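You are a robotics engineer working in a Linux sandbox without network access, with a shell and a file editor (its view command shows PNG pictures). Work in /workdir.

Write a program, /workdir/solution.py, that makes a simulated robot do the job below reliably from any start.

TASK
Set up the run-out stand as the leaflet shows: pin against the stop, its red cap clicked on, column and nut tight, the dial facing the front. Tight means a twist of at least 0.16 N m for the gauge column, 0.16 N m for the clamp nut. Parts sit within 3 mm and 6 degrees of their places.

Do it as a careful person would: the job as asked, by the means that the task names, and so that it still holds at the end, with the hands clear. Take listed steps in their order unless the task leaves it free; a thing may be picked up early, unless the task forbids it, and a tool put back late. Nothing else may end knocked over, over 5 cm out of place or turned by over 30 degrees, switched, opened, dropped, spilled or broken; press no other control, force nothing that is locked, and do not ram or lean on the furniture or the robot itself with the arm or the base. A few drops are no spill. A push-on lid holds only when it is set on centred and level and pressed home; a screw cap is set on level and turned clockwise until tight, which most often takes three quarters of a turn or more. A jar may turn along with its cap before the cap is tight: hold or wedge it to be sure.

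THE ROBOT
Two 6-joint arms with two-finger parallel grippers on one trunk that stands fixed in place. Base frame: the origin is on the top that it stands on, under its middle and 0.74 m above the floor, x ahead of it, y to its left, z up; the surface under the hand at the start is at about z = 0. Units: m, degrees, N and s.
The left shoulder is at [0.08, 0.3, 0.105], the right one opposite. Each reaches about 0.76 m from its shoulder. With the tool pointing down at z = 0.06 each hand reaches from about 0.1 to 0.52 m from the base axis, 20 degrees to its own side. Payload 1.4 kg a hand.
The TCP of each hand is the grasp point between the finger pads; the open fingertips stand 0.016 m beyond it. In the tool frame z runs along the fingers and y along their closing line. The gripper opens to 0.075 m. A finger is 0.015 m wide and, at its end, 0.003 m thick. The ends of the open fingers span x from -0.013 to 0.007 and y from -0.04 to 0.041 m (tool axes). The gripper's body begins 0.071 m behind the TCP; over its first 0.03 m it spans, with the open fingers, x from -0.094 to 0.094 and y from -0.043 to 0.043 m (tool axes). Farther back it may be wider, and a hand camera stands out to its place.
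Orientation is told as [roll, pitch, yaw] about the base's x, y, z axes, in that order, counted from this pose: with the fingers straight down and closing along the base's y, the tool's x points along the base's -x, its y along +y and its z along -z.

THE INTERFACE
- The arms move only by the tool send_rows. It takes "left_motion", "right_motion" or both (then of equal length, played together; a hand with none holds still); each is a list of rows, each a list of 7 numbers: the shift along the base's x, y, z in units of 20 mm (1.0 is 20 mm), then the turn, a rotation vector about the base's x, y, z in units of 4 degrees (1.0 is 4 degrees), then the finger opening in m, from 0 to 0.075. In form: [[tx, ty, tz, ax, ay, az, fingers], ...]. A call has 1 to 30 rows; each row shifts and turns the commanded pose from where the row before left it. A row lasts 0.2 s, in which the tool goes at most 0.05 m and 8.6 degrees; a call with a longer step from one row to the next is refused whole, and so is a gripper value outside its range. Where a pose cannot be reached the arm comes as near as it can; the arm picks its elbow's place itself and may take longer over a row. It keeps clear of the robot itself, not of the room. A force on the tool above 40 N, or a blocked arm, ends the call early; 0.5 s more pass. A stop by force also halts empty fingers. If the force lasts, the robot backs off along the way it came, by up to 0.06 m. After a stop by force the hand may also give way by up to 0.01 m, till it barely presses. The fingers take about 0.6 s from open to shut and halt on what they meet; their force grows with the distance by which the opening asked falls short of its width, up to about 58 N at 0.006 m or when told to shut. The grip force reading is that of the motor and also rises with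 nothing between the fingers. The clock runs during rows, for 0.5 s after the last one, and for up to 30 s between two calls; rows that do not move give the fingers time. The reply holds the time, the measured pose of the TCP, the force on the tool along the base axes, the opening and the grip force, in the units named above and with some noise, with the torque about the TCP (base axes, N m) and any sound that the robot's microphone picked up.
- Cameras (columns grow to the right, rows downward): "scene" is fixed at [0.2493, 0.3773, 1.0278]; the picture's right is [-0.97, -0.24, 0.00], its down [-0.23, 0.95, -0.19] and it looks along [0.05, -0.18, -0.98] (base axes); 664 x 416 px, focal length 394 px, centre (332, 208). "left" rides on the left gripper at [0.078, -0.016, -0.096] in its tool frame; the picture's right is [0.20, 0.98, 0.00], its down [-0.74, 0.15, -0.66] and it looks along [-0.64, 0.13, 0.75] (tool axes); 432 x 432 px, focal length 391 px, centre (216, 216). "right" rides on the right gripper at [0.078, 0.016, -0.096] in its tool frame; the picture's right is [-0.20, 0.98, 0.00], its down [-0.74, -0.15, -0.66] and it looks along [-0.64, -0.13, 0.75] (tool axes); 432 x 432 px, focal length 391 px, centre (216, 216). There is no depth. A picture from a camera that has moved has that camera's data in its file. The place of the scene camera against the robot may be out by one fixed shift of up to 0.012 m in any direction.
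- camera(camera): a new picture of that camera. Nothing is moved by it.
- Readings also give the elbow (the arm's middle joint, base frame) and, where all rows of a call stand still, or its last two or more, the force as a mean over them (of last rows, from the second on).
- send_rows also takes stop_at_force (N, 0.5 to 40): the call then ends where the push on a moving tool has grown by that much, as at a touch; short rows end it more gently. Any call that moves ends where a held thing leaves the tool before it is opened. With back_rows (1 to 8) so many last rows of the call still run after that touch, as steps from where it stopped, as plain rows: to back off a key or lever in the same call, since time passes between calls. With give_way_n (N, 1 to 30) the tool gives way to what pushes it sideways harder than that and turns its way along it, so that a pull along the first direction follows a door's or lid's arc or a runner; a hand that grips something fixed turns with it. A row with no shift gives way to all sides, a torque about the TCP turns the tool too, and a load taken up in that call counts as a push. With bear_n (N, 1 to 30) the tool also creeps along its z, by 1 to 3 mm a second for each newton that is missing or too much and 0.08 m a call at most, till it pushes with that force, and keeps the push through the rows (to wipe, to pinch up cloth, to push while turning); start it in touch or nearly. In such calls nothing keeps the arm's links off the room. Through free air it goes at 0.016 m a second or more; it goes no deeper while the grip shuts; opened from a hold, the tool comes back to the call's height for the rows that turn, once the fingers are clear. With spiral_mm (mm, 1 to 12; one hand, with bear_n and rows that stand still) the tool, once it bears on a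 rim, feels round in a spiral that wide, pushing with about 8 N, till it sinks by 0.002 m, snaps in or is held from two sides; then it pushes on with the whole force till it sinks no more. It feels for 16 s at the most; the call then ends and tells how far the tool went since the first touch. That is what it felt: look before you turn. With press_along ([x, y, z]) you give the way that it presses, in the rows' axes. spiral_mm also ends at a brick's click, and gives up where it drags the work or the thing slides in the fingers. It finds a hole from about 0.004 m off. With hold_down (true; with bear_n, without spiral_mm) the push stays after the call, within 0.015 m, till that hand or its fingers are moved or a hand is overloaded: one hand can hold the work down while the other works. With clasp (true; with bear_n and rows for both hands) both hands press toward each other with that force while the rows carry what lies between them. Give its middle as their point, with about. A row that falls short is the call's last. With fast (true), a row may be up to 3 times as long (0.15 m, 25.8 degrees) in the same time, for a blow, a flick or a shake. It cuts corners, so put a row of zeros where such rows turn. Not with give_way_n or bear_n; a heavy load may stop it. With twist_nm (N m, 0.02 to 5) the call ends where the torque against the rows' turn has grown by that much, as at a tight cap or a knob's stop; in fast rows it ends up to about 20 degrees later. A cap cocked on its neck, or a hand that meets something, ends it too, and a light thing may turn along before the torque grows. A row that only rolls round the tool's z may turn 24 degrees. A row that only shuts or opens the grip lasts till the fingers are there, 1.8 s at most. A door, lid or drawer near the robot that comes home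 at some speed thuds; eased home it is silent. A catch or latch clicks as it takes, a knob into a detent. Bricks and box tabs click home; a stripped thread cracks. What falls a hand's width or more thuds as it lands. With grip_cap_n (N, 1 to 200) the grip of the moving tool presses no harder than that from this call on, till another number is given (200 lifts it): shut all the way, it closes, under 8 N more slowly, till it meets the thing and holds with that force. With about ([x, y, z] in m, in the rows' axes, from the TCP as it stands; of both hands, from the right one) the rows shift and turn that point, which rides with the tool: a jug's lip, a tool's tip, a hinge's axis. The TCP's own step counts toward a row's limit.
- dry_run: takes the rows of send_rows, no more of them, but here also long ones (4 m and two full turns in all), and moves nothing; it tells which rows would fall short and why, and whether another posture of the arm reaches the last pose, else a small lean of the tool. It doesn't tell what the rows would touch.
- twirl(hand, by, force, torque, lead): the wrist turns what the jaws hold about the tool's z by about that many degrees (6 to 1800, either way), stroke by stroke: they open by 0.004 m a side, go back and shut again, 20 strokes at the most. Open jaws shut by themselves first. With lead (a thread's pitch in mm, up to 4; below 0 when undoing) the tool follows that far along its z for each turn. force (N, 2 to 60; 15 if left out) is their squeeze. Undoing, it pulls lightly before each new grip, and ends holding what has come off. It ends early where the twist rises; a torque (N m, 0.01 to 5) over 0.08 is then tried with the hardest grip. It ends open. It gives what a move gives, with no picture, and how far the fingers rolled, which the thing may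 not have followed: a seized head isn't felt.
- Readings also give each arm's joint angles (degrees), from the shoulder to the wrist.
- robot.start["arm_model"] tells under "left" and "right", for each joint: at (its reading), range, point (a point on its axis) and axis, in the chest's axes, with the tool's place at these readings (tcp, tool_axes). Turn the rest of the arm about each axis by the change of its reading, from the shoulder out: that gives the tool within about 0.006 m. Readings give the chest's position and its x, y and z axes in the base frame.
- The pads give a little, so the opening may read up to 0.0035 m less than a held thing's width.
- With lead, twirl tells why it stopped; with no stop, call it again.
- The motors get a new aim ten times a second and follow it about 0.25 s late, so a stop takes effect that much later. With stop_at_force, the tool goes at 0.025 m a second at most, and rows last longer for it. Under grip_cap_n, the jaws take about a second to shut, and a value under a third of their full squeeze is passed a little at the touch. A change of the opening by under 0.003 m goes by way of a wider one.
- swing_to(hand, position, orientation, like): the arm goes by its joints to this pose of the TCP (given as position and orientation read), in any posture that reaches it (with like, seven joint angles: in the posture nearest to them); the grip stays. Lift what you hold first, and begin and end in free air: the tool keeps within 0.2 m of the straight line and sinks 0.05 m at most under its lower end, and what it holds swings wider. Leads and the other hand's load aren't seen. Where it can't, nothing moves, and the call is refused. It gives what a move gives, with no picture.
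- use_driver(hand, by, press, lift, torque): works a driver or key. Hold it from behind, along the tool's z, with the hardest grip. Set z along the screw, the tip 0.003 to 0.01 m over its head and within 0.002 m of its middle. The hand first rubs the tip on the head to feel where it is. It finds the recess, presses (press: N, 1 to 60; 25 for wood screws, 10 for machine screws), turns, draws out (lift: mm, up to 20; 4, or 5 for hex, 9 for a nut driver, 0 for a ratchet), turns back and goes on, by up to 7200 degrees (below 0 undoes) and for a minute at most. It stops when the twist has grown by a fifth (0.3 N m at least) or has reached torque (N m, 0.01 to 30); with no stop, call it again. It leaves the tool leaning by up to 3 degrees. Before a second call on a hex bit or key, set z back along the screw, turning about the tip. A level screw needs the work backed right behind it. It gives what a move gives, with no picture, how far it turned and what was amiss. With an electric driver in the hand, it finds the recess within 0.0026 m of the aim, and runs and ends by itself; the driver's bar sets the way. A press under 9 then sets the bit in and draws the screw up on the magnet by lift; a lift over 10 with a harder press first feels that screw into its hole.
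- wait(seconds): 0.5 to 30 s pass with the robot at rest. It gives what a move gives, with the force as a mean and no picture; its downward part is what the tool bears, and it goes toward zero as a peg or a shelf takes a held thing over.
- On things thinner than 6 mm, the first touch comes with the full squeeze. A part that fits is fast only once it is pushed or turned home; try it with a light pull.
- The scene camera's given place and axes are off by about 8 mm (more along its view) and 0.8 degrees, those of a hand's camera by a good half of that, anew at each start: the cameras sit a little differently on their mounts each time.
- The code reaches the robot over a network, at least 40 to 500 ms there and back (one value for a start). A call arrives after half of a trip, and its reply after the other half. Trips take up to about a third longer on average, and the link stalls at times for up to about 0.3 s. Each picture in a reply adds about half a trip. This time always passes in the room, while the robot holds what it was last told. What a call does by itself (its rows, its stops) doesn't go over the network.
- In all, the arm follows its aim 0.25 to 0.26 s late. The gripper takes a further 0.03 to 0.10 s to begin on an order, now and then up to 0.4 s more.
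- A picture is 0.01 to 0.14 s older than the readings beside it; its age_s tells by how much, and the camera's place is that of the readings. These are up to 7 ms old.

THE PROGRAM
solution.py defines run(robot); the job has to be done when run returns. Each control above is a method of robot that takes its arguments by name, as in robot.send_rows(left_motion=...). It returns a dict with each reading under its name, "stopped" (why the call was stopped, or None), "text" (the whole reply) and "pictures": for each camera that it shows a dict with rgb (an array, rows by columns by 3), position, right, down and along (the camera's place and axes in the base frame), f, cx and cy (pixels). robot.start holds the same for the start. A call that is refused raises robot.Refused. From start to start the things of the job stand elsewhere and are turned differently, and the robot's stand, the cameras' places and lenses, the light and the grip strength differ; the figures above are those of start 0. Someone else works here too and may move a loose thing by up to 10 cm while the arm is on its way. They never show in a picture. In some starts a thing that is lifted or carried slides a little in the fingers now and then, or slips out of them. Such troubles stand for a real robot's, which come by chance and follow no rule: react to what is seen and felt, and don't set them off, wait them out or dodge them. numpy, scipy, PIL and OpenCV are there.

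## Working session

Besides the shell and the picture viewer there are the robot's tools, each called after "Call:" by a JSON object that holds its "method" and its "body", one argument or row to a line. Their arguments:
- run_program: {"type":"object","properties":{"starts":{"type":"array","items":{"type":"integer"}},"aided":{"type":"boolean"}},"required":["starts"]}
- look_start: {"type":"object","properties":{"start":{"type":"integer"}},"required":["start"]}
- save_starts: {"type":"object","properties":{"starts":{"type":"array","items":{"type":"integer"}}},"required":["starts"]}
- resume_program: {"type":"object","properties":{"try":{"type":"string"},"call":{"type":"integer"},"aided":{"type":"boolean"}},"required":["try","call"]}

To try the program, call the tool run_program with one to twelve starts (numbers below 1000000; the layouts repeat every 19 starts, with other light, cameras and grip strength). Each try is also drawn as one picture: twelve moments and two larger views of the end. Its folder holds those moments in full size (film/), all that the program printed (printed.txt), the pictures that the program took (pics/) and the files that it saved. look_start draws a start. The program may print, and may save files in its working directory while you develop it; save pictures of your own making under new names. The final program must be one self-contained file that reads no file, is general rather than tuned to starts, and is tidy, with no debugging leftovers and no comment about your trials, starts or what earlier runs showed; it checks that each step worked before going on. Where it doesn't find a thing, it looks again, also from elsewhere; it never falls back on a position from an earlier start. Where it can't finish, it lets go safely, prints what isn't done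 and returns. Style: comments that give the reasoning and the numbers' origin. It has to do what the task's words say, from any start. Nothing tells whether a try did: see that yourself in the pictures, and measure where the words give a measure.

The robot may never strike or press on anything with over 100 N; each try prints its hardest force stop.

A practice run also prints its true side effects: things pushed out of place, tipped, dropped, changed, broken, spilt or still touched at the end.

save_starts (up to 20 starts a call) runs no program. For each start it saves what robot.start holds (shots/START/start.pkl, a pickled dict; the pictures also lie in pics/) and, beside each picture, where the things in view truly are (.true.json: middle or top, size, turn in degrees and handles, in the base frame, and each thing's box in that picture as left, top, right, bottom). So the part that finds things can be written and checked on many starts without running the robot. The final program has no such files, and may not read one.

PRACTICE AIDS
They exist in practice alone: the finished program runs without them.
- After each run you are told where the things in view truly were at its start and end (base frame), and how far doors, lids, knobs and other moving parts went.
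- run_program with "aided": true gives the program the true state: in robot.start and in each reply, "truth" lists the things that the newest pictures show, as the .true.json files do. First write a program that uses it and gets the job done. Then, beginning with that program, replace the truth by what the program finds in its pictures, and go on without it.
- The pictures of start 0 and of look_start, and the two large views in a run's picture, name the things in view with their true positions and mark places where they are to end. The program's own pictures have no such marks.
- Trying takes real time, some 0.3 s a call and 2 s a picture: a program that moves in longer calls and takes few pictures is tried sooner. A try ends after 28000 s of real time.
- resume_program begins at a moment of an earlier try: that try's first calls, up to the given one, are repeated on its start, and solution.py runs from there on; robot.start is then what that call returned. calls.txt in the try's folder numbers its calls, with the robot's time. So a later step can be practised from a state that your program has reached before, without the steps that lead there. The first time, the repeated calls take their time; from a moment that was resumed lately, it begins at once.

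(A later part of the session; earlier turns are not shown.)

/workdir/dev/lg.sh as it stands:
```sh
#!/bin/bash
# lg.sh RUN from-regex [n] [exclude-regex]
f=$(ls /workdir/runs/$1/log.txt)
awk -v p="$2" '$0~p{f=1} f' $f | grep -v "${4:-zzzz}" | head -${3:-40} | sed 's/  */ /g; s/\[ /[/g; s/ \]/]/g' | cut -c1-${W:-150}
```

```bash
cd /workdir && cat src/g_finder.py
```

```text
# ---------------------------------------------------------------- finding things

def guesses(view, eye, kind, stances, floor, known, wanted, count=5):
    """Rough poses of a thing that lies on a level floor, where a picture shows something not yet known.

    wanted tells for points whether the thing's middle may be there. Gives (score, pose, how rough in metres).
    """
    free = cv2.dilate(view.cover(known, inv(eye)) | view.blind, np.ones((7, 7))) == 0
    paint = (free & (view.colours == kind.colour)).astype(np.float32)
    seeds = cv2.blur(paint, (9, 9)) > 0.3
    if not floor:       # the room beyond the mat is grey too
        seeds &= cv2.blur((view.colours == MAT).astype(np.float32), (31, 31)) > 0.2
    rows, columns = np.nonzero(seeds)
    height = floor + np.mean([apply(stance, kind.middle)[2] for stance, _ in stances])
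    rays = view.rays(np.c_[columns, rows]) @ eye[:3, :3].T
    spots = eye[:3, 3] + rays * ((eye[2, 3] - height) / np.maximum(-rays[:, 2:], 1e-3))
    spots = spots[wanted(spots)] if len(spots) else spots
    found = []
    while len(spots) > 8:       # patch by patch, as the outline changes with the side from which it is seen
        patch = np.linalg.norm(spots - spots[0], axis=1) < 2 * kind.radius + 0.03
        seeds, spots = spots[patch], spots[~patch]
        if len(seeds) > 8:
            found += _search_patch(view, eye, kind, stances, floor, seeds, view.field * free[..., None], paint)
    best = []
    for guess in sorted(found, key=lambda guess: -guess[0]):
        if len(best) < count and not any(alike(kind, guess[1], other[1], 3 * guess[2]) for other in best):
            best.append(guess)
    return best


def _search_patch(view, eye, kind, stances, floor, seeds, field, paint):
    """The best place near the seeds for each stance and heading, by the picture's edges and colour."""
    to_camera, centre = inv(eye), seeds.mean(0) * [1, 1, 0] + floor * Z
    pixel = apply(to_camera, centre)[2] / view.f
    step = max(1.8 * pixel, kind.radius / 16)
    field, paint = (cv2.GaussianBlur(image, (0, 0), 0.75 * step / pixel) for image in (field, paint))
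    # Steel shows its colour only in places, so the middle may lie some way from any seed.
    reach = round(0.6 * kind.radius / step)
    cells = ((seeds - centre)[:, :2] / step).round().astype(int)
    corner = cells.min(0) - reach
    grid = np.zeros(cells.max(0) - corner + reach + 1, np.uint8)
    grid[tuple((cells - corner).T)] = 1
    cells = np.argwhere(cv2.dilate(grid, cv2.getStructuringElement(cv2.MORPH_ELLIPSE, (2 * reach + 1,) * 2))) + corner
    shifts = np.c_[cells * step, np.zeros(len(cells))]
    seen_shifts = (shifts @ eye[:3, :3]).astype(np.float32)[:, None]
    found = []
    for stance, period in stances:
        across = np.linalg.norm(apply(stance, kind.shape.edges[:, :3])[:, :2], axis=1).max()
        for heading in np.arange(0, period, 1.5 * step / across / DEG) if period > 360 / ROUND else [0]:
            pose = frame(about(Z, heading), centre) @ stance
            points, normals, weights = (a[::1 + len(a) // 90] for a in view.silhouette(kind.shape, to_camera @ pose))
            edge = apply(to_camera @ pose, points).astype(np.float32)
            inside = (0.6 * edge[::6] + 0.4 * apply(to_camera @ pose, kind.middle)).astype(np.float32)
            scores = agreement(field, view.pixels(edge + seen_shifts), normals, weights)
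            scores += 0.1 * sample(paint, view.pixels(inside + seen_shifts)).mean(1)
            found.append((scores.max(), shifted(pose, shifts[scores.argmax()]), step))
    return found


def alike(kind, A, B, within):
    """Whether two poses of a thing put all its points in the same places, but for its symmetry."""
    D = inv(A) @ B @ kind.turns
    shift = np.linalg.norm(D[:, :3, :3] @ kind.middle + D[:, :3, 3] - kind.middle, axis=1)
    swing = np.sqrt(np.maximum(0, 3 - np.trace(D[:, :3, :3], axis1=1, axis2=2))) - 0.13 * (len(kind.turns) >= ROUND)
    return (shift + kind.radius * np.maximum(swing, 0)).min() < within


def right_colours(view, kind, seen):
    """Whether a thing at a pose in the camera's frame has its own colour.

    A dial shows its white face or its dark back, the cap its plain top or its dark hole.
    """
    if kind is DIAL:
        hub = apply(seen, MM * DIAL_HUB * Z)
        front = unit(hub) @ seen[:3, 1]
        disc = apply(seen, MM * np.array([(x, -9.6 * np.sign(front), DIAL_HUB + z) for x in (-12, 12) for z in (-12, 12)]))
        if abs(front) < 0.25 or not view.shows(hub, -0.02) or sample(view.blind, view.pixels(disc)[None]).any():
            return True
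        light = np.median(view.tone[(view.colours == MAT) | (view.blind == 0)])
        return (np.median(sample(view.tone, view.pixels(disc)[None])) > 0.9 * light) == (front > 0)
    if kind is CAP and abs(unit(seen[:3, 3]) @ seen[:3, 2]) > 0.5:
        open_end = seen[:3, 3] @ seen[:3, 2] > 0
        face = [(x, y, 0 if open_end else 16.6) for x, y in ((0, 0), (10, 0), (-10, 0), (0, 10), (0, -10))]
        middle, *round_it = sample(view.tone[..., 0].copy(), view.pixels(apply(seen, MM * np.array(face)))[None])[0]
        if (middle < 0.7 * np.median(round_it)) != open_end:
            return False
    colours = view.colours[view.cover(kind.shape, seen) > view.blind]
    return kind.colour == GREY or (colours == kind.colour).sum() > 0.35 * len(colours)


def in_scene(view, kind, known, feet):
    """The best fit of a large thing in the scene camera's picture, if it is a sure one."""
    eye, fits = camera_pose(view.picture), []

    def wanted(spots):
        return (spots[:, 0] > 0) & (np.linalg.norm(spots[:, None] - feet, axis=2).min(1) < 0.3 + 1.8 * kind.radius)

    for _, pose, rough in guesses(view, eye, kind, kind.stances, 0, known, wanted, 8):
        fits.append(view.match(kind.shape, inv(eye) @ pose, doubt([rough / MM, rough / MM, 8], [0.8, 0.8, 3]),
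                               Shape().fill(known, inv(eye)), 2))
    fits = [(fit.score * fit.length / (fit.length + 60), fit.pose) for fit in fits if fit]
    belief, seen = max(fits, key=lambda fit: fit[0], default=(0, None))
    log('scene', kind.name, '%.2f' % belief)  #dbg
    if belief > Bench.GOOD:
        pose = eye @ seen
        return frame(about(Z, bearing(pose[:3, 0])), pose[:3, 3] * [1, 1, 0])


# belief: the share of its edge that was found, less for a part view; pairs: of views and matches, best first.
Fit = namedtuple('Fit', 'belief pose option pairs')


class Finder:
    """Puts things on the map, at first and again after they have moved."""
    REACH = 0.66        # farther from its foot the arm can take nothing up
    # Joints 2 to 6 for looking round with the hand well above the parts: by the foot, mid-table and far out.
    CLOSE, NEAR, FAR = DEG * np.array([-35, 100, 99, -10, 110]), Hand.DRAWN_IN, DEG * np.array([-5, 74, 99, 0, 0])

    def __init__(self, bench, middle):
        self.bench, self.hand, self.survey = bench, bench.hand, bench.survey
        self.heading = bearing(middle - self.hand.arm.foot)

    def _fit(self, view, thing, pose, covariance):
        return view.match(thing.kind.shape, inv(self.survey.camera(view.q)) @ pose,
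                          covariance + self.survey.view_doubt(view.q, pose), self.bench.screens(view, [thing]), 2)

    def _best_views(self, views, thing, pose):
        """Up to three pictures that show most of a thing at a pose, and largest."""
        def worth(view):
            seen = inv(self.survey.camera(view.q)) @ pose
            if not view.shows(apply(seen, thing.kind.middle), thing.kind.radius):
                return 0
            return view.trace(thing.kind.shape, seen, self.bench.screens(view, [thing]))[2].sum() / np.linalg.norm(seen[:3, 3])

        worths = [worth(view) for view in views]
        return [views[i] for i in np.argsort(worths)[::-1][:3] if worths[i] > 0.3 * max(worths)]

    def rank(self, thing, options, views):
        """The fits that the pictures bear out near some rough poses, best first."""
        kind, fits = thing.kind, []
        for pose, covariance in options:
            showing = self._best_views(views, thing, pose)
            first = showing and self._fit(showing[0], thing, pose, covariance)
            if not first or first.score < Bench.GOOD - 0.05:
                continue
            fitted = self.survey.camera(showing[0].q) @ first.pose
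            if any(alike(kind, fitted, fit.pose, 0.002) for fit in fits):
                continue
            # The other pictures have to show it at a pose that agrees with the first.
            left = np.linalg.inv(np.linalg.inv(covariance) + 0.05 * first.H) + self.survey.view_doubt(showing[0].q, fitted)
            matches = [first] + [self._fit(view, thing, fitted, left) for view in showing[1:]]
            pairs = sorted([pair for pair in zip(showing, matches) if pair[1]], key=lambda pair: -pair[1].score)
            # A short piece of edge fits nearly anywhere, so it takes a good part of the whole to convince.
            found = sum(m.score * m.length * (1 if right_colours(view, kind, m.pose) else 0.6) for view, m in pairs)
            belief = found / (sum(m.length for _, m in pairs) + 0.2 * View.silhouette(kind.shape, first.pose)[2].sum())
            belief -= 0.06 * sum(other is thing and alike(kind, fitted, phantom, 0.008) for other, phantom in self.bench.phantoms)
            fits.append(Fit(belief - 0.03 * (fitted[2, 2] < 0.9), fitted, (pose, covariance), pairs))
        fits.sort(key=lambda fit: -fit.belief)
        log(' rank', kind.name, len(views), len(options), [round(float(fit.belief), 2) for fit in fits[:4]], fits and show(fits[0].pose))  #dbg
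        return [fit for fit in fits if fit.belief > Bench.GOOD - 0.05]

    def choose(self, thing, options_in, views, least):
        """Put a thing on the map where the pictures show it; options_in gives rough poses for some pictures.

        What is faint, cut off or far away may be something else, so the hand goes and takes a closer look.
        """
        def convinces(fit, least):
            return fit.belief > least and min(np.linalg.norm(match.pose[:3, 3]) for _, match in fit.pairs) < 0.47

        def ranked(views, *options):
            views = [self.bench.unexplained(view, thing) for view in views]
            return self.rank(thing, [*options, *options_in(views)], views)

        fits, seen = ranked(views), []
        best = fits[0] if fits and convinces(fits[0], 0.64) else None
        for fit in fits:
            middle = apply(fit.pose, thing.kind.middle)
            if not best and len(seen) < 2 and all(np.linalg.norm(middle - other) > 0.05 for other in seen):
                seen.append(middle)
                close = list(filter(None, [self.bench.inspect(middle, side, 40, 0.19 + thing.kind.radius) for side in (-40, 40)]))
                views += close
                closer = ranked(close, fit.option) if close else [fit]
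                best = closer[0] if closer and convinces(closer[0], least) else None
        if best:
            (view, match), *others = best.pairs
            self.bench.enter(thing, *best.option)
            self.survey.add(thing.key, view.q, match)
            log('  found', thing.kind.name, (1000 * apply(best.pose, thing.kind.middle)).round(), 'TRUE', true(thing.kind), snap(thing.kind.name, view, [(thing.kind.shape, match.pose)]))  #dbg
            for view, _ in others:
                self.bench.sight(view, thing)
            if thing.kind in TELLTALES and not self.bench.sunk(thing):
                self.orient(thing, best.pairs)
        return bool(best)

    def orient(self, thing, pairs):
        """Make sure which way round a part lies, if need be by a close look at each end."""
        bench, pose, reverse = self.bench, self.bench.pose(thing), TELLTALES[thing.kind][1]
        evidence, end = sum(bench.way_round(view, thing, match.pose) for view, match in pairs), TELLTALES[thing.kind][0].edges[-1, :3]
        for heading, turned in itertools.product((0, 60), (pose, pose @ reverse)):
            log('  way round', thing.kind.name, '%.1f' % evidence)  #dbg
            view = abs(evidence) < 15 and bench.inspect(apply(turned, end), heading, 25, 0.17)
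            match = view and bench.sight(view, thing, bench.FAINT)
            evidence += bench.way_round(view, thing, match.pose) if match else 0
        if evidence < 0:
            bench.enter(thing, bench.pose(thing) @ reverse, doubt(2, 1))

    def on_floors(self, thing, views, stances, near, within, floors=((0, None),), lean=0.3):
        """Rough poses of a thing that are worth a closer fit; a floor is a height and the thing that it is the top of."""
        found, options = [], []
        for floor, under in floors:
            def wanted(spots, floor=floor, under=under):
                ok = np.linalg.norm((spots - near)[:, :2], axis=1) < within
                if under:
                    ok &= under.kind.shape.distance(apply(inv(self.bench.pose(under)), spots * [1, 1, 0] + 0.8 * floor * Z)) < 0
                return ok

            known = self.bench.obstacles([thing, under])
            for view in views:
                found += guesses(view, self.survey.camera(view.q), thing.kind, stances, floor, known, wanted, 4 + len(stances))
        for _, pose, rough in sorted(found, key=lambda guess: -guess[0]):
            if len(options) < 8 + 3 * len(stances) and not any(alike(thing.kind, pose, other, 2 * rough) for other, _ in options):
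                spread = doubt([1.5 * rough / MM, 1.5 * rough / MM, 0.3 + 0.6 * lean], [lean, lean, 4])
                to_part = carried(frame(pose[:3, :3], -pose[:3, :3] @ thing.kind.middle))
                options.append((pose, to_part @ spread @ to_part.T))
        return options

    def in_holder(self, thing):
        """The poses that a part can have in its hole of the holder, whichever way round that stands."""
        if thing.kind not in HOLES:
            return []
        x, z = HOLES[thing.kind]
        return [(holder @ turn @ at(x, 0, z, about(Z, heading)), doubt([2, 2, 0.5], [1, 1, 8]))
                for holder in self.bench.poses(HOLDER) for turn in HOLDER.turns
                for heading in (range(0, 360, 30) if thing.kind is DIAL else [0])]

    def upright(self, thing, views, least):
        """Search for a thing that stands as it was laid out."""
        def options_in(views):
            return self.in_holder(thing) or self.on_floors(thing, views, thing.kind.stances[:1], self.hand.arm.foot, self.REACH)

        return self.choose(thing, options_in, views, least)

    def anyhow(self, thing, views, near, within, least, hints=(), lean=0.3):
        """Search for a thing that may lie on any side, on the table, the plate or the holder."""
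        stances, floors = thing.kind.stances[thing.kind in HOLES:], [(0, None)]
        for kind, top in ((PLATE, SEAT), (HOLDER, HOLDER_TOP)) if thing.kind.grips else ():
            floors += [(MM * top, other) for other in self.bench.loose(kind)]

        def options_in(views):
            return [*hints, *self.in_holder(thing), *self.on_floors(thing, views, stances, near, within, floors, lean)]

        return self.choose(thing, options_in, views, least)

    def sweep(self, posture):
        """Pictures of all the table that the arm can work on; each overlaps two thirds of the last."""
        headings, views = self.heading + np.arange(-72, 73, 18), []
        for heading in headings[::1 if self.hand.q[0] < self.heading * DEG else -1]:
            if self.bench.space().reach(np.r_[heading * DEG, posture]):
                views.append(self.bench.wide_look())
        return views

    def note_spots(self, views):
        """Where a part may be put down: bare mat in some picture, or where a part stands now."""
        bench, disc = self.bench, np.array([0.012 * r * about(Z, a)[:, 0] for r in range(4) for a in range(0, 360, 30)])
        bench.spots = [bench.pose(thing)[:3, 3] * [1, 1, 0] for thing in bench.things if thing.kind.grips and not bench.sunk(thing)]
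        for r, heading in itertools.product((0.23, 0.28, 0.33), self.heading + np.arange(-90, 91, 6)):
            spot = self.hand.arm.foot + r * about(Z, heading)[:, 0]
            for view in views:
                seen = apply(inv(self.survey.camera(view.q)), spot + disc)
                if view.shows(seen[0], -0.045) and (view.colours[tuple(view.pixels(seen).astype(int).T[::-1])] == MAT).all():
                    bench.spots.append(spot)
                    break

    def first(self):
        """Find everything, and learn the arm's errors on the way; False if the work is not for this arm."""
        bench, hand = self.bench, self.hand
        for gap in 0.02, 0.045, OPEN:
            hand.grip(gap)
            hand.seat_camera(hand.look())
        bench.unsure = Shape().block((-900, -900, 0), (900, 900, 95))       # the column is the tallest on the table
        views, scene = self.sweep(self.NEAR), bench.scene()
        if not self.upright(bench.plate, views[len(views) // 2 - 1:][:3], bench.SURE):
            views += self.sweep(self.FAR)
            if not self.upright(bench.plate, views, bench.SURE):
                return False
        if np.linalg.norm(bench.pose(bench.plate)[:3, 3] - hand.arm.foot) > 0.44:
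            return False
        for view, thing in itertools.product(views, bench.loose(LEAFLET)):
            bench.sight(view, thing)
        # Large things go first, so that small ones are not taken for their corners.
        kinds = [HOLDER, STOP, SLEEVE, CAP, ARM, VEE, VEE, COLUMN, NUT, PIN, DIAL, ROD] + [LEAFLET] * (not bench.loose(LEAFLET))
        missing = [Thing(kind) for kind in kinds]
        missing = [thing for thing in missing if thing.kind in HOLES or not self.upright(thing, views, bench.SURE)]
        for holder in bench.poses(HOLDER):
            bench.unsure.fill(Shape().block((-88, -35, 0), (88, 35, 165)), holder)
            views += filter(None, [bench.inspect(holder[:3, 3] + 0.08 * Z, heading, 55, 0.27) for heading in (-35, 35)])
        missing = [thing for thing in missing if thing.kind not in HOLES or not self.upright(thing, views, bench.GOOD - 0.05)]
        for posture in self.CLOSE, self.FAR:
            if missing:
                more = self.sweep(posture)
                missing = [thing for thing in missing if not self.upright(thing, more, bench.SURE)]
                views += more
        missing = [thing for thing in missing if not self.upright(thing, views, bench.GOOD)]
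        for thing in missing:
            if thing.kind is not LEAFLET and not self.anyhow(thing, views, hand.arm.foot, self.REACH, bench.GOOD):
                self.again(thing, bench.pose(bench.plate))
        bench.unsure = Shape()
        self.calibrate(scene)
        self.note_spots(views)
        return True

    def calibrate(self, scene):
        """See the plate from seven sides, which tells the errors of all joints apart; then place the scene camera."""
        bench = self.bench
        for heading, slant, distance, y in ((0, 35, 0.26, 0), (70, 35, 0.22, 0), (60, 55, 0.16, 20), (0, 10, 0.2, 0),
                                            (0, 60, 0.18, -33), (-60, 55, 0.16, 20), (-90, 35, 0.2, 0)):
            view = bench.inspect(apply(bench.pose(bench.plate), MM * np.array([0, y, SEAT])), heading, slant, distance)
            if view and not bench.sight(view, bench.plate):
                self.again(bench.plate, bench.pose(bench.plate))
                scene = bench.scene()
        log('errors', self.survey.errors / DEG, six(offset(self.hand.nominal, self.survey.mount)))  #dbg
        eye, plate = camera_pose(scene.picture), bench.pose(bench.plate)
        match = scene.match(PLATE.shape, inv(eye) @ plate, doubt([20, 20, 10], [0.6, 0.6, 2]), bench.solids([bench.plate], eye))
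        if match and match.score > bench.SURE:
            bench.scene_eye = plate @ inv(match.pose)
        if match: log('scene eye', '%.2f' % match.score, six(offset(inv(eye) @ plate, match.pose)))  #dbg

    def again(self, thing, last, hints=()):
        """Find a thing that has been moved or has fallen: first round its last pose, then everywhere."""
        bench, near, views = self.bench, last[:3, 3] * [1, 1, 0], []
        riders = {other: inv(last) @ bench.pose(other) for other in bench.things if thing.kind is HOLDER and bench.sunk(other)}
        riders.update({other: other.seat for other in bench.fitted() if thing is bench.plate})
        tall = max(corners[:, 2].max() for corners in thing.kind.shape.corners) if thing.kind not in HOLES else 0.03
        bench.unsure = Shape().lathe([(130, 0, 0), (130, tall / MM, 0)], near / MM)
        bench.things = [other for other in bench.things if other is not thing and other not in riders]
        for other, pose in riders.items():
            bench.unsure.fill(other.kind.shape, last @ pose)
        hints = [(pose, doubt(2.5, 3)) for pose in hints]

        def found():
            for sides in (-30, 30), (-80, 80, 0):
                views.extend(filter(None, [bench.inspect(near + 0.02 * Z, side, 35 if side else 10, 0.28) for side in sides]))
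                if self.anyhow(thing, views, near, 0.17, bench.SURE, hints):
                    return True
            if self.anyhow(thing, views, near, 0.17, bench.SURE, lean=8):
                return True
            views.extend(self.sweep(self.CLOSE) + self.sweep(self.NEAR) + self.sweep(self.FAR))
            return self.anyhow(thing, views, self.hand.arm.foot, self.REACH, bench.GOOD, hints, 5)

        try:
            if not found():
                raise Setback('the %s is not to be found' % thing.kind.name)
        finally:
            log('  truly', true(thing.kind)); keep(bench, thing, views, last, hints)  #dbg
            bench.things += riders
            bench.unsure = Shape()
        for other, pose in riders.items():
            if other.seat is None:
                self.choose(other, lambda _, other=other: self.in_holder(other), views, bench.FAINT)
```

```bash
cd /workdir && cat src/d_view.py && sed -n 1,266p src/a_geometry.py | grep -n "^def \|^class \|    def \|\"\"\"" | head -120
```

```text
# ---------------------------------------------------------------- pictures

# pose: in the camera's frame; score: the share of the visible edge that was found;
# length: the weight of that visible edge; H, b: the normal equations of a further nudge.
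Match = namedtuple('Match', 'pose score length H b')


def sample(image, pixels):
    return cv2.remap(image, pixels.astype(np.float32), None, cv2.INTER_LINEAR)


def doubled(normals):
    """Directions by their doubled angles, so that light-to-dark and dark-to-light agree."""
    return np.c_[normals[:, 0] ** 2 - normals[:, 1] ** 2, 2 * normals[:, 0] * normals[:, 1]]


def agreement(field, pixels, normals, weights):
    """How well a field of edge directions fits an outline, for each row of places of its points."""
    return sample(field, pixels).reshape(len(pixels), -1) @ (doubled(normals) * weights[:, None]).ravel() / weights.sum()


class View:
    """One picture; that of a hand camera comes with the joint readings and the opening."""
    RAIL_ROW = 380      # below this row the gripper's own rail fills a hand camera's picture
    FAINT = 0.04        # an edge of this contrast per pixel counts half

    def __init__(self, picture, q=None, gap=None):
        self.picture, self.q, self.gap, self.rgb = picture, q, gap, picture['rgb']
        self.f, self.centre = float(picture['f']), np.array([picture['cx'], picture['cy']], np.float32) - 0.5
        self.size = np.array([self.rgb.shape[1], self.rgb.shape[0] if q is None else self.RAIL_ROW])
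        self.tone = cv2.GaussianBlur(self.rgb.astype(np.float32), (0, 0), 0.7)
        self.hand, self.blind, self.claimed = Shape(), np.zeros(self.rgb.shape[:2], np.uint8), None
        # The field holds each pixel's edge direction, as a doubled angle.
        gx, gy = (self._contrast(cv2.Sobel(self.tone, -1, *d) / 8) for d in ((1, 0), (0, 1)))
        xx, yy, xy = (gx * gx).sum(2), (gy * gy).sum(2), (gx * gy).sum(2)
        faint = (self.FAINT * (self.tone.mean(2) + 25)) ** 2
        self.field = (np.dstack([xx - yy, 2 * xy]) / (xx + yy + faint)[..., None]).astype(np.float32)
        self.field[self.size[1]:], self.blind[self.size[1]:] = 0, 1

    @staticmethod
    def _contrast(change):
        """Brightness and colour changes side by side; colour counts double, as shadows have none."""
        grey = change.mean(-1, keepdims=True)
        return np.concatenate([grey, (change - grey) * (2 / 3 ** 0.5)], -1)

    def pixels(self, points):
        return self.f * points[..., :2] / points[..., 2:] + self.centre

    def shows(self, point, radius=0.0):
        """Whether any of a ball lies within the picture's frame."""
        return point[2] > 0.02 and (abs(self.pixels(point) - self.size / 2) < self.size / 2 + self.f * radius / point[2]).all()

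    def rays(self, pixels):
        return np.concatenate([(pixels - self.centre) / self.f, np.ones(pixels.shape[:-1] + (1,))], -1)

    def cover(self, shape, pose):
        """A mask of the pixels that a shape's solids fill."""
        mask = np.zeros(self.rgb.shape[:2], np.uint8)
        for corners in shape.corners:
            points = apply(pose, corners)
            near, far = points[points[:, 2] < 0.02], points[points[:, 2] >= 0.02]
            if len(far):        # what reaches behind the camera is cut off just before it
                share = (0.02 - near[:, None, 2:]) / (far[:, 2:] - near[:, None, 2:])
                points = np.r_[far, (near[:, None] + share * (far - near[:, None])).reshape(-1, 3)]
                cv2.fillConvexPoly(mask, cv2.convexHull(self.pixels(points).round().astype(np.int32)), 1)
        return mask

    def set_hand(self, mount):
        """From now on the fingers hide things, and their own outline is no evidence."""
        self.hand = Shape().join(fingers(self.gap), inv(mount))
        mask = self.cover(self.hand, np.eye(4))
        self.field[cv2.morphologyEx(mask, cv2.MORPH_GRADIENT, np.ones((7, 7))) > 0] = 0
        self.blind |= mask

    def without(self, traces):
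        """A copy in which edges at the given points, with the given normals, are spoken for."""
        view = copy.copy(self)
        view.claimed = np.zeros_like(self.field)
        for points, normals in traces:
            reach = normals[:, ::-1] * [1, -1] * (0.002 * self.f / points[:, 2:])
            for a, b, direction in zip(self.pixels(points) - reach, self.pixels(points) + reach, doubled(normals)):
                cv2.line(view.claimed, a.round().astype(int), b.round().astype(int), direction.tolist(), 5)
        view.field = self.field * ((view.claimed * self.field).sum(2) <= 0.7 * np.linalg.norm(self.field, axis=2))[..., None]
        return view

    def colours(self):
        """Each pixel's colour, by ratios that hold in any light; the 8 keeps the grain of dark pixels out."""
        r, g, b = self.tone.transpose(2, 0, 1) + 8
        return np.select([r > 1.7 * g, (b > 1.25 * g) & (b > 1.6 * r), (np.minimum(r, g) > 1.5 * b) & (r > 0.85 * g),
                          g - np.maximum(r, (r + b) / 2) > 0.04 * (r + g + b)], [RED, BLUE, BRASS, MAT], GREY)

    @staticmethod
    def silhouette(shape, pose):
        """The edges of a shape that face the camera: points on them, their normals in the picture, their weights."""
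        points, tangents, weights = shape.outline(inv(pose)[:3, 3])
        seen, along = apply(pose, points), tangents @ pose[:3, :3].T
        along = along[:, :2] - seen[:, :2] / seen[:, 2:] * along[:, 2:]
        length = np.linalg.norm(along, axis=1)
        ok = (seen[:, 2] > 0.02) & (length > 0.2)
        return points[ok], along[ok, ::-1] * [1, -1] / length[ok, None], weights[ok] * np.minimum(1, length[ok])

    def trace(self, shape, pose, others=None):
        """The part of a silhouette that is in the picture and not hidden."""
        whole = self.silhouette(shape, pose)
        seen = apply(pose, whole[0])
        uv = self.pixels(seen)
        ok = (uv > 3).all(1) & (uv < self.size - 4).all(1)
        for screen, margin in (self.hand, 1.2 * MM), (others, 0.3 * MM):
            if screen is not None and len(screen.solids):
                ok[ok] = ~screen.hides(seen[ok], np.zeros(3), margin)
        return tuple(a[ok] for a in whole)

    def _motion(self, pose, points):
        """The pixels of a shape's points, and how they move with a nudge (n x 2 x 6)."""
        seen = apply(pose, points)
        g = np.concatenate([np.tile(np.eye(2), (len(seen), 1, 1)), -seen[:, :2, None] / seen[:, 2:, None]], 2)
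        g = g * (self.f / seen[:, 2:, None]) @ pose[:3, :3]
        return self.pixels(seen), np.concatenate([g, np.cross(points[:, None], g)], 2)

    def _edges_near(self, uv, normals, reach):
        """The three strongest edges across each point: their offsets in pixels and their strength."""
        steps = np.arange(-reach - 1, reach + 1.1, 0.5)
        tone = 0
        for aside in (-1.5, 0, 1.5):
            where = (uv + aside * normals[:, ::-1] * [1, -1])[:, None] + steps[:, None] * normals[:, None]
            tone = tone + cv2.remap(self.tone, where.astype(np.float32), None, cv2.INTER_LINEAR,
                                    borderMode=cv2.BORDER_REPLICATE) / 3
        slope = np.linalg.norm(self._contrast(tone[:, 2:] - tone[:, :-2]), axis=2)
        a, b, c = slope[:, :-2], slope[:, 1:-1], slope[:, 2:]
        peak = np.where((b >= a) & (b > c), b / (tone[:, 2:-2].mean(2) + 25), 0)
        where = steps[2:-2] + 0.25 * (a - c) / np.minimum(a - 2 * b + c, -1e-6)
        best = np.argsort(-peak, 1)[:, :3]
        peak, where = np.take_along_axis(peak, best, 1), np.take_along_axis(where, best, 1)
        return np.where(peak > 0, where, 99.0), peak ** 2 / (peak ** 2 + self.FAINT ** 2)

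    def pull(self, pose, trace, reach):
        """How the edges within reach (pixels) pull on a traced shape."""
        points, normals, weights = trace
        uv, motion = self._motion(pose, points)
        where, strength = self._edges_near(uv, normals, np.ceil(reach))
        if self.claimed is not None:        # another thing's edge may hide this one, but doesn't speak for it
            taken = (sample(self.claimed, uv[None])[0] * doubled(normals)).sum(1) > 0.7
            strength, weights = strength * ~taken[:, None], weights * np.where(taken, 0.4, 1)
        like = strength * np.exp(-0.5 * (where / (0.45 * reach)) ** 2)
        share = like / (like.sum(1, keepdims=True) + 0.1)       # the 0.1 stands for "none of these"
        J = np.einsum('ni,nij->nj', normals, motion)
        found = (strength * np.exp(-0.5 * (where / 1.2) ** 2)).max(1)
        H, b = (J.T * (share.sum(1) * weights)) @ J, J.T @ ((share * where).sum(1) * weights)
        # Glints and blur make a body look up to 0.3 mm larger or smaller, which must not pass for its distance.
        away = np.r_[apply(pose, points).mean(0) @ pose[:3, :3], 0, 0, 0]
        size = np.sqrt(((J @ away) ** 2).mean()) * np.linalg.norm(away) / self.f
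        away *= 0.3 * MM / max(size, 0.002)
        lean = H @ away / (1 + away @ H @ away)
        return Match(pose, found @ weights / weights.sum(), weights.sum(), H - np.outer(lean, H @ away), b - lean * (away @ b))

    def apart(self, shape, A, B):
        """How far the edges of a shape at one pose look from those at another, in metres across the line of sight."""
        points, normals, _ = self.silhouette(shape, B)
        a, b = apply(A, points), apply(B, points)
        return np.percentile(abs(((self.pixels(a) - self.pixels(b)) * normals).sum(1)) * b[:, 2] / self.f, 90)

    def _starts(self, pose, trace, covariance, count):
        """The best places for a trace on a grid over the three widest directions of doubt."""
        points, normals, weights = (a[::1 + len(a) // 200] for a in trace)
        uv, motion = self._motion(pose, points)
        root = np.linalg.cholesky(covariance)
        across = np.einsum('ni,nij->nj', normals, motion) @ root
        power, directions = np.linalg.eigh(across.T @ across / len(uv))
        sigmas = np.sqrt(np.maximum(power[-3:], 1e-9))      # pixels that one standard deviation moves the edge
        halves = np.minimum((2.7 * sigmas / 1.2).round(), [6, 15, 22]).astype(int)
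        grid = np.stack(np.meshgrid(*(np.arange(-n, n + 1) * 2.7 / max(n, 1) for n in halves)), -1).reshape(-1, 3)
        grid = grid[(grid ** 2).sum(1) < 3 ** 2]
        steps = grid @ (root @ directions[:, -3:]).T
        field = cv2.GaussianBlur(self.field, (0, 0), max(1.0, 1.5 * sigmas[2] / 22))
        scores = agreement(field, uv + np.tensordot(steps, motion, (1, 2)), normals, weights) - 0.004 * (grid ** 2).sum(1)
        starts = []
        while len(starts) < count and scores.max() > -1:
            best = scores.argmax()
            starts.append(nudge(pose, steps[best]))
            scores[np.linalg.norm((grid - grid[best]) * sigmas, axis=1) < 3] = -2
        return starts

    def match(self, shape, expected, covariance, others=None, tries=3):
        """Fit a shape that is expected at a pose; None if too little of it is in view."""
        trace = self.trace(shape, expected, others)
        if len(trace[0]) < 12:
            return None
        weight, best, best_value = np.linalg.inv(covariance), None, -np.inf
        for pose in self._starts(expected, trace, covariance, tries):
            for reaches in ((5, 4, 3), (3, 2, 2, 2)):
                trace = self.trace(shape, pose, others)
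                if len(trace[0]) < 12:
                    break
                for reach in reaches:
                    fit = self.pull(pose, trace, reach)
                    pose = nudge(pose, np.linalg.solve(fit.H + weight, fit.b + weight @ offset(pose, expected)))
            else:
                fit, away = self.pull(pose, trace, 2), offset(expected, pose)
                value = fit.score - 0.003 * away @ weight @ away
                if value > best_value:
                    best, best_value = fit, value
        return best

19:class Setback(Exception):
20:    """A step did not go as planned; the text says what was seen or felt."""
23:class Missing(Setback):
24:    """A thing is not where the map has it."""
26:    def __init__(self, thing):
31:class Cornered(Setback):
32:    """The fingers cannot get round a thing where it lies."""
34:    def __init__(self, thing):
39:class Dropped(Setback):
40:    """The fingers have lost what they held."""
45:def unit(v):
50:def turn(vector):
54:def rotvec(R):
58:def about(axis, degrees):
62:def frame(R=None, p=(0, 0, 0)):
70:def at(x=0, y=0, z=0, R=None):
71:    """A pose given in millimetres."""
75:def inv(T):
79:def apply(T, points):
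83:def shifted(T, shift):
84:    """One pose or a stack of them, moved along the outer axes."""
90:def nudge(T, step):
91:    """T after a shift and a turn (six numbers) in its own axes."""
95:def offset(A, B):
96:    """The six numbers that nudge A into B."""
101:def difference(A, B):
102:    """The shift and the turn from A to B in the outer axes."""
106:def moved(T, step):
107:    """T after a shift and a turn about its own origin, both in the outer axes."""
111:def between(A, B, share):
115:def angle(a, b):
116:    """Between two unit vectors, in degrees."""
120:def bearing(v):
124:def doubt(mm, degrees):
125:    """The covariance of a nudge, from standard deviations."""
129:def in_axes(covariance, R):
130:    """The same covariance for a body whose axes are the columns of R."""
135:def carried(T):
136:    """What a nudge of a frame does to a body that lies at T in it, in the body's axes."""
143:class Shape:
144:    """The edges that a camera can see of a body, and the convex solids that it fills.
147:    """
150:    def __init__(self, spacing=1.5):
157:    def _add_edge(self, points, tangents, lift, weight):
162:    def line(self, a, b, lift=(0, 0, 0), weight=1.0):
168:    def loop(self, points, lift=(0, 0, 0), weight=1.0):
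174:    def _spokes(axis, n):
179:    def ring(self, centre, radius, axis=Z, sunk=0.0, weight=1.0):
180:        """A circle; sunk is its depth below the face, as at the foot of a hole's chamfer."""
184:    def solid(self, points):
191:    def block(self, low, high):
194:    def prism(self, outline, along):
195:        """The edges of an outline drawn out along a vector."""
201:    def box(self, low, high):
206:    def lathe(self, profile, origin=(0, 0, 0), axis=Z, weight=1.0):
207:        """A round body from (radius, height, weight of the rim there) along its side."""
224:    def join(self, other, T):
225:        """Take in another shape that lies at T."""
231:    def fill(self, other, T):
232:        """Take in only the solids of another shape."""
237:    def distance(self, points):
238:        """From each point to the nearest solid; a little too small off the corners."""
241:    def hides(self, points, eye, grow=-0.2 * MM):
242:        """Which of the points lie behind a solid, seen from the eye."""
251:    def outline(self, eye):
252:        """Points, tangents and weights of the edges that are seen from the eye."""
```

```bash
cd /workdir && sed -n 75,172p src/c_arm.py; cat dev/ed.py; cat dev/st.py; cat dev/t21.py
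```

```text
class Survey:
    """Least squares over all sightings, for the arm's errors and the things' places together.

    The errors are an offset of each joint, a sag of the three hinges that grows with the
    lever of what hangs on them, and the camera's seat on the hand.
    """
    PLAY = 0.12 * DEG       # what stays unexplained in each joint from one posture to the next
    USUAL = DEG * np.array([0, 0, 0, 0, 0, 0, 0.45, 1.5, 1.5])
    # An offset of the first joint would only turn the whole map, so it is held at zero.
    SPREAD = DEG * np.array([0.01, 0.7, 0.7, 3, 3, 3, 0.5, 0.7, 0.7])

    def __init__(self, arm, mount):
        self.arm, self.mount = arm, mount
        self.errors = self.USUAL.copy()
        self.mount_prior = (mount, doubt(4, 0.4))
        self.poses, self.priors, self.sightings = {}, {}, []
        self.adjust(1)

    @staticmethod
    def effect(q):
        """How the nine error terms enter the six joints."""
        reach = np.sin(np.cumsum(q[..., 1:4], -1)) * [1.0, 0.63, 0.3]      # each link's share of the load
        lever = np.cumsum(reach[..., ::-1], -1)[..., ::-1] - [1.0, 0.6, 0]   # counted from mid-table
        E = np.zeros(q.shape + (9,))
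        E[..., range(6), range(6)] = 1
        E[..., [1, 2, 3], [6, 7, 8]] = lever
        return E

    def true_joints(self, q):
        return q + self.effect(q) @ self.errors

    def motor_joints(self, T):
        """The readings at which the tool truly is at T."""
        true = q = self.arm.solve(T)
        for _ in range(2):
            q = true - self.effect(q) @ self.errors
        return q

    def tool(self, q):
        return self.arm.chain(self.true_joints(q))[0]

    def camera(self, q):
        return self.tool(q) @ self.mount

    def _linearise(self, q, pose):
        """The pose in the camera's frame, and how it changes with the errors and with play."""
        tool, axes, points = self.arm.chain(self.true_joints(q))
        R, seen = pose[:3, :3], inv(tool @ self.mount) @ pose
        joints = -np.c_[np.cross(axes, pose[:3, 3] - points) @ R, axes @ R].T
        play = joints @ joints.T * self.PLAY ** 2 + doubt(0.2, 0.15)
        return seen, np.c_[joints @ self.effect(q), -carried(seen)], play

    def _columns(self, key):
        return np.r_[:15, 15 + 6 * list(self.poses).index(key) + np.arange(6)]

    def expect(self, q, key):
        """Where the camera should see a thing, with the covariance of that."""
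        seen, J, play = self._linearise(q, self.poses[key])
        J, columns = np.c_[J, np.eye(6)], self._columns(key)
        return seen, J @ self.covariance[np.ix_(columns, columns)] @ J.T + play

    def view_doubt(self, q, pose):
        """The covariance that the arm's errors alone give to the sight of a pose."""
        _, J, play = self._linearise(q, pose)
        return J @ self.covariance[:15, :15] @ J.T + play

    def place(self, key, pose, covariance):
        self.poses[key], self.priors[key] = pose, (pose, covariance)
        self.adjust(1)

    def add(self, key, q, match):
        soften = np.linalg.inv(np.eye(6) + match.H @ self._linearise(q, self.poses[key])[2])
        self.sightings.append((key, q, match.pose, soften @ match.H, soften @ match.b))
        self.adjust(2)

    def adjust(self, rounds):
        size = 15 + 6 * len(self.poses)
        for _ in range(rounds):
            A, g = np.zeros((size, size)), np.zeros(size)
            A[:9, :9], g[:9] = np.diag(self.SPREAD ** -2), (self.USUAL - self.errors) / self.SPREAD ** 2
            bodies = [(self.mount, self.mount_prior)] + [(self.poses[k], self.priors[k]) for k in self.poses]
            for i, (now, (mean, covariance)) in enumerate(bodies):
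                block = slice(9 + 6 * i, 15 + 6 * i)
                A[block, block] = np.linalg.inv(covariance)
                g[block] = A[block, block] @ offset(now, mean)
            for key, q, seen, H, b in self.sightings:
                expected, J, _ = self._linearise(q, self.poses[key])
                J, columns, miss = np.c_[J, np.eye(6)], self._columns(key), offset(expected, seen)
                trust = 1 / np.sqrt(1 + miss @ H @ miss / 12)       # a wrong match must not drag the rest along
                A[np.ix_(columns, columns)] += trust * J.T @ H @ J
                g[columns] += trust * J.T @ (b + H @ miss)
            self.covariance = np.linalg.inv(A)
            step = self.covariance @ g
            self.errors = self.errors + step[:9]
            self.mount = nudge(self.mount, step[9:15])
            for key in self.poses:
                self.poses[key] = nudge(self.poses[key], step[self._columns(key)[15:]])

def sub(f,*pairs):
    p='/workdir/src/'+f+('' if f.endswith('.py') else '.py');s=open(p).read()
    for a,b in zip(pairs[::2],pairs[1::2]):
        assert s.count(a)==1,(f,s.count(a),a[:70])
        s=s.replace(a,b)
    open(p,'w').write(s)
def cut(f,start,end,new):
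    p='/workdir/src/'+f+('' if f.endswith('.py') else '.py');s=open(p).read()
    assert s.count(start)==1,(f,s.count(start),start)
    i=s.index(start);j=s.index(end,i+1) if end else len(s)
    open(p,'w').write(s[:i]+new+s[j:])
from lib import *
import pickle,time,sys,lib
BYNAME={k.name:k for k in (PLATE,HOLDER,LEAFLET,VEE,STOP,PIN,CAP,COLUMN,SLEEVE,ROD,ARM,NUT,DIAL)}
class R: pass
def state(run,name):
    D=pickle.load(open('/workdir/runs/%s/%s.pkl'%(run,name),'rb'));r=R()
    r.start=D.get('start') or pickle.load(open('/workdir/shots/%d/start.pkl'%(int(run.split('start')[1])%19),'rb'))
    hands=[Hand(r,x) for x in('left','right')];h,idle=hands if D['side']=='left' else hands[::-1]
    idle.q=np.r_[idle.q[0],Hand.DRAWN_IN];h.q=D['q'];s=h.survey
    b=Bench(h,robot_body(hands,[idle]));s.errors=D['errors'];s.mount=D['mount'];b.spots=D.get('spots',[])
    for n,pose,seat,*held in D['things']:
        t=b.plate if n==PLATE.name else Thing(BYNAME[n]);b.enter(t,pose,doubt(1,1));t.seat=seat
        if held and held[0]: b.held,b.hold=t,inv(h.tool)@pose
    s.errors=D['errors'];s.mount=D['mount']
    return b,D
"""replay saved searches: t21.py RUN"""
from st import *
import glob
lib.snap=lambda *a:0
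for f in sorted(glob.glob('/workdir/runs/%s*/lost_*.pkl'%sys.argv[1]))[int(sys.argv[2])::int(sys.argv[3])]:
    run,name=f.split('/')[-2],f.split('/')[-1][:-4]
    b,D=state(run,name);L=[];lib.log=lambda *a:L.append(a)
    b.survey.errors=D['errors'];kind=BYNAME[D['kind']];th=Thing(kind);fi=Finder(b,np.array([.3,0,0]))
    b.survey.view_doubt=lambda q,p:doubt(0.8,0.25)
    views=[]
    for p,q,g in D['views'][:int(sys.argv[4])]: v=View(p,q,g);v.set_hand(b.survey.mount);views.append(v)
    t0=time.time();views=[b.unexplained(v,th) for v in views];t1=time.time()
    stances,floors=kind.stances[kind in HOLES:],[(0,None),(MM*SEAT,b.plate)]
    op=fi.on_floors(th,views,stances,D['last'][:3,3],0.17,floors);t2=time.time();fits=fi.rank(th,op,views)
    print(run[4:],kind.name,len(views),'%.0f+%.0f+%.0fs'%(t1-t0,t2-t1,time.time()-t2),[(round(float(x.belief),2),*(apply(x.pose,kind.middle)*1e3).round().astype(int).tolist(),round(angle(x.pose[:3,2],Z))) for x in fits[:2]],'T',[(*[round(c*1e3) for c in t[0]],t[2]) for t in D['true'] if t[0][2]!=0.043 or kind is not VEE][-2:],flush=True)
```

```bash
cd /workdir && for s in 2 6 8 10; do echo "== $s"; W=170 dev/lg.sh 022_start$s 'STEP 10' 200 'slide|hold |plate score|sight|STOP' | cut -c1-330 | tail -n 14; done; grep -n "def judge" -A28 src/debug.py dev/debug.py 2>/dev/null | cut -c1-200
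```

```text
== 2
[1831] plate score 0.75 len 1178 [-1.51 -0.21 -1.68 0.03 -0.5 0.07] 220
[1831] seat vee block score 0.87 len 78 off 0.5 [-0.3 0.39 -0.44 0.06 0.36 -0.02] 221
[1832] plate score 0.75 len 1178 [-1.51 -0.21 -1.68 0.03 -0.5 0.07] 222
[1832] seat end stop score 0.94 len 25 off 0.6 [0.29 -0.13 0.26 -0.15 0.15 -0.12] 223
[1832] plate score 0.75 len 1178 [-1.51 -0.21 -1.68 0.03 -0.5 0.07] 224
[1832] seat test pin score 0.75 len 62 off 2.2 [0.4 0.52 -0.92 -2.94 5.03 -0.] 225
[1833] plate score 0.75 len 1178 [-1.51 -0.21 -1.68 0.03 -0.5 0.07] 226
[1833] seat red cap score 0.89 len 63 off 1.0 [0.12 -0.15 0.62 2.3 -2.93 -0.01] 227
[1834] plate score 0.75 len 1178 [-1.51 -0.21 -1.68 0.03 -0.5 0.07] 228
[1834] seat dial gauge score 0.82 len 178 off 0.8 [0.75 -0.81 -0.36 -0.52 -0.76 0.08] 229
[1839] plate score 0.72 len 1201 [1.31 -0.23 -0.68 0.11 -0.46 -0.] 230
[1840] seat test pin score 0.89 len 75 off 0.4 [0.45 0.44 0.56 0.33 -0.42 0.] 231
[1840] doubtful []
[1842] END [] t=1370 vee 1.1, vee 0.5, stop 1.1, pin 1.0, cap 1.2, column 1.8, sleeve 1.0, rod 0.9, arm 1.2/-1/2, nut 1.4, dial 1.6/1/0
== 6
[2445] plate score 0.78 len 1078 [-1. -1.65 -1.23 0.01 -0.25 0.05] 288
[2445] seat vee block score 0.76 len 127 off 0.8 [-0.16 -0.25 -1.42 -1.34 0.69 -0.59] 289
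[2446] plate score 0.78 len 1078 [-1. -1.65 -1.23 0.01 -0.25 0.05] 290
[2447] seat end stop score 0.87 len 51 off 1.1 [-1.12 -0.12 0.04 0.4 1.27 2.02] 291
[2448] plate score 0.78 len 1078 [-1. -1.65 -1.23 0.01 -0.25 0.05] 292
[2448] seat test pin score 0.79 len 90 off 2.2 [0.41 0.31 -1.64 -2.77 3.15 0.01] 293
[2449] plate score 0.78 len 1078 [-1. -1.65 -1.23 0.01 -0.25 0.05] 294
[2449] seat red cap score 0.88 len 31 off 1.4 [0.5 -0.68 0.97 1.4 -1.48 -0.03] 295
[2451] plate score 0.78 len 1078 [-1. -1.65 -1.23 0.01 -0.25 0.05] 296
[2451] seat dial gauge score 0.81 len 197 off 0.7 [0.83 -0.61 -0.56 -1.23 -0.36 0.27] 297
[2458] plate score 0.73 len 1249 [0.16 -0.7 -0.51 0.28 -0.17 0.22] 298
[2459] seat test pin score 0.86 len 52 off 0.7 [2.39 0.21 0.37 0.16 -1.18 -0.] 299
[2459] doubtful []
[2462] END [] t=1792 vee 1.3, vee 0.6, stop 1.6, pin 1.0, cap 1.7, column 1.3, sleeve 0.9, rod 1.0, arm 1.0/1/2, nut 0.7, dial 1.2/0/1
== 8
[1871] slide level 42.0 short 41.8 [0.3 -0.3 0.] [-0.1 0.1 0.1] [0.9 0.4 -1.2]
[1872] slide level 40.0 short 40.1 [0.5 1. -0.] [-0.2 0.2 -0.2] [0. -0.2 0.]
[1873] slide level 38.0 short 37.3 [-0.2 0.5 -0.] [0. 0. -0.2] [-0.3 -0.9 -0.1]
[1873] slide level 36.0 short 36.1 [0.3 0.1 0.] [0.1 0.1 -0.] [0.7 -1.5 -0.2]
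[1874] slide level 34.0 short 33.1 [-0.2 0.3 -0.] [0.1 0.1 -0.] [1.1 -0.3 0.2]
[1875] slide level 29.0 short 28.6 [-0.2 -0.9 0.] [0.1 0.2 0.3] [1.3 -0.3 -1.6]
[1875] slide level 24.0 short 23.8 [-0.5 -0.5 -0.] [0. 0.2 0.2] [0.2 -0.4 -1.5]
[1876] slide level 19.0 short 18.6 [0.3 0.1 0.] [0. 0.2 -0.] [1.6 -0.4 -0.4]
[1878] slide level 14.0 short 12.9 [1. 1.1 0.] [-0.2 0.2 -0.2] [0.7 -0.8 -0.8]
[1880] slide level 9.0 short 9.0 [0.6 0.5 0.] [-0.2 0.2 0.1] [0.3 0. -0.4]
[1882] slide level 4.0 short 6.5 [1.3 0.3 0.] [-0.1 0.6 -0.] [-2.2 0.7 8.5]
[1884] slide push 5 short 6.7 [1.5 0.9 0.] [-0.1 0.3 -0.3] [-0.9 1. 4.3]
[1886] slide push 10 short 6.4 [0.9 0.6 0.] [-0.1 0.2 -0.] [-0.4 -0.2 3.9]
[1888] slide push 15 short 5.4 [0.2 0.5 -0.] [-0.1 -0.1 -0.1] [0.8 0.2 8.]
== 10
[2050] plate score 0.75 len 1233 [-0.43 -0.2 -0.56 0.32 0.1 -0.1] 187
[2050] seat vee block score 0.85 len 147 off 0.2 [-0. 0.1 -0.1 0.05 -0.12 -0.23] 188
[2051] plate score 0.75 len 1233 [-0.43 -0.2 -0.56 0.32 0.1 -0.1] 189
[2051] seat vee block score 0.82 len 100 off 0.2 [0.07 -0.06 0.15 -0.13 -0.5 -0.56] 190
[2052] plate score 0.75 len 1233 [-0.43 -0.2 -0.56 0.32 0.1 -0.1] 191
[2052] seat end stop score 0.95 len 30 off 0.5 [0.43 -0.31 -0.64 -0.27 -0.46 -0.28] 192
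[2053] plate score 0.75 len 1233 [-0.43 -0.2 -0.56 0.32 0.1 -0.1] 193
[2053] seat test pin score 0.84 len 73 off 0.5 [0.15 0.05 -0.31 -0.54 0.82 0.] 194
[2054] plate score 0.75 len 1233 [-0.43 -0.2 -0.56 0.32 0.1 -0.1] 195
[2054] seat red cap score 0.91 len 62 off 1.3 [0.16 -0.28 0.98 2.36 -3.37 -0.01] 196
[2054] plate score 0.75 len 1233 [-0.43 -0.2 -0.56 0.32 0.1 -0.1] 197
[2054] seat dial gauge score 0.84 len 181 off 0.6 [-0.1 -0.02 -0.9 -0.15 0.62 -0.93] 198
[2054] doubtful []
[2058] END [] t=1381 vee 0.8, vee 1.0, stop 1.6, pin 1.0, cap 1.3, column 1.5, sleeve 0.8, rod 0.4, arm 0.8/0/2, nut 1.1, dial 1.0/-1/1
dev/debug.py:43:def judge(job):
dev/debug.py-44-    for c in ('scene',job.bench.hand.side): note_truth(job.robot.camera(camera=c))
dev/debug.py-45-    if not true(PLATE): return ''
dev/debug.py-46-    c,yaw,_=true(PLATE)[0];P=frame(about(Z,yaw),[c[0],c[1],0]);out=[]
dev/debug.py-47-    for kind,seat in STEPS:
dev/debug.py-48-        want=apply(seat,kind.middle)
dev/debug.py-49-        for c,y,t in true(kind) or []:
dev/debug.py-50-            d=(apply(inv(P),np.array(c))-want)*1000
dev/debug.py-51-            if np.linalg.norm(d)<40: out.append('%s %.1f%s'%(kind.name.split()[0 if kind in(DIAL,VEE) else 1],np.linalg.norm(d),'/%d/%d'%((y-yaw+180)%360-180,t) if kind in(ARM,DIAL) el
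dev/debug.py-52-    return 't=%.0f '%job.bench.hand.reply['time']+', '.join(out)
```

```bash
cd /workdir && for s in 2 6 8 10; do echo "== $s"; grep -h "miss \|STEP 10\|STEP 9\|insert dial\|seat gauge arm\|seat dial\|END" runs/022_start$s/printed.txt | tail -n 16 | cut -c1-220; done
```

```text
== 2
== 6
== 8
== 10
```

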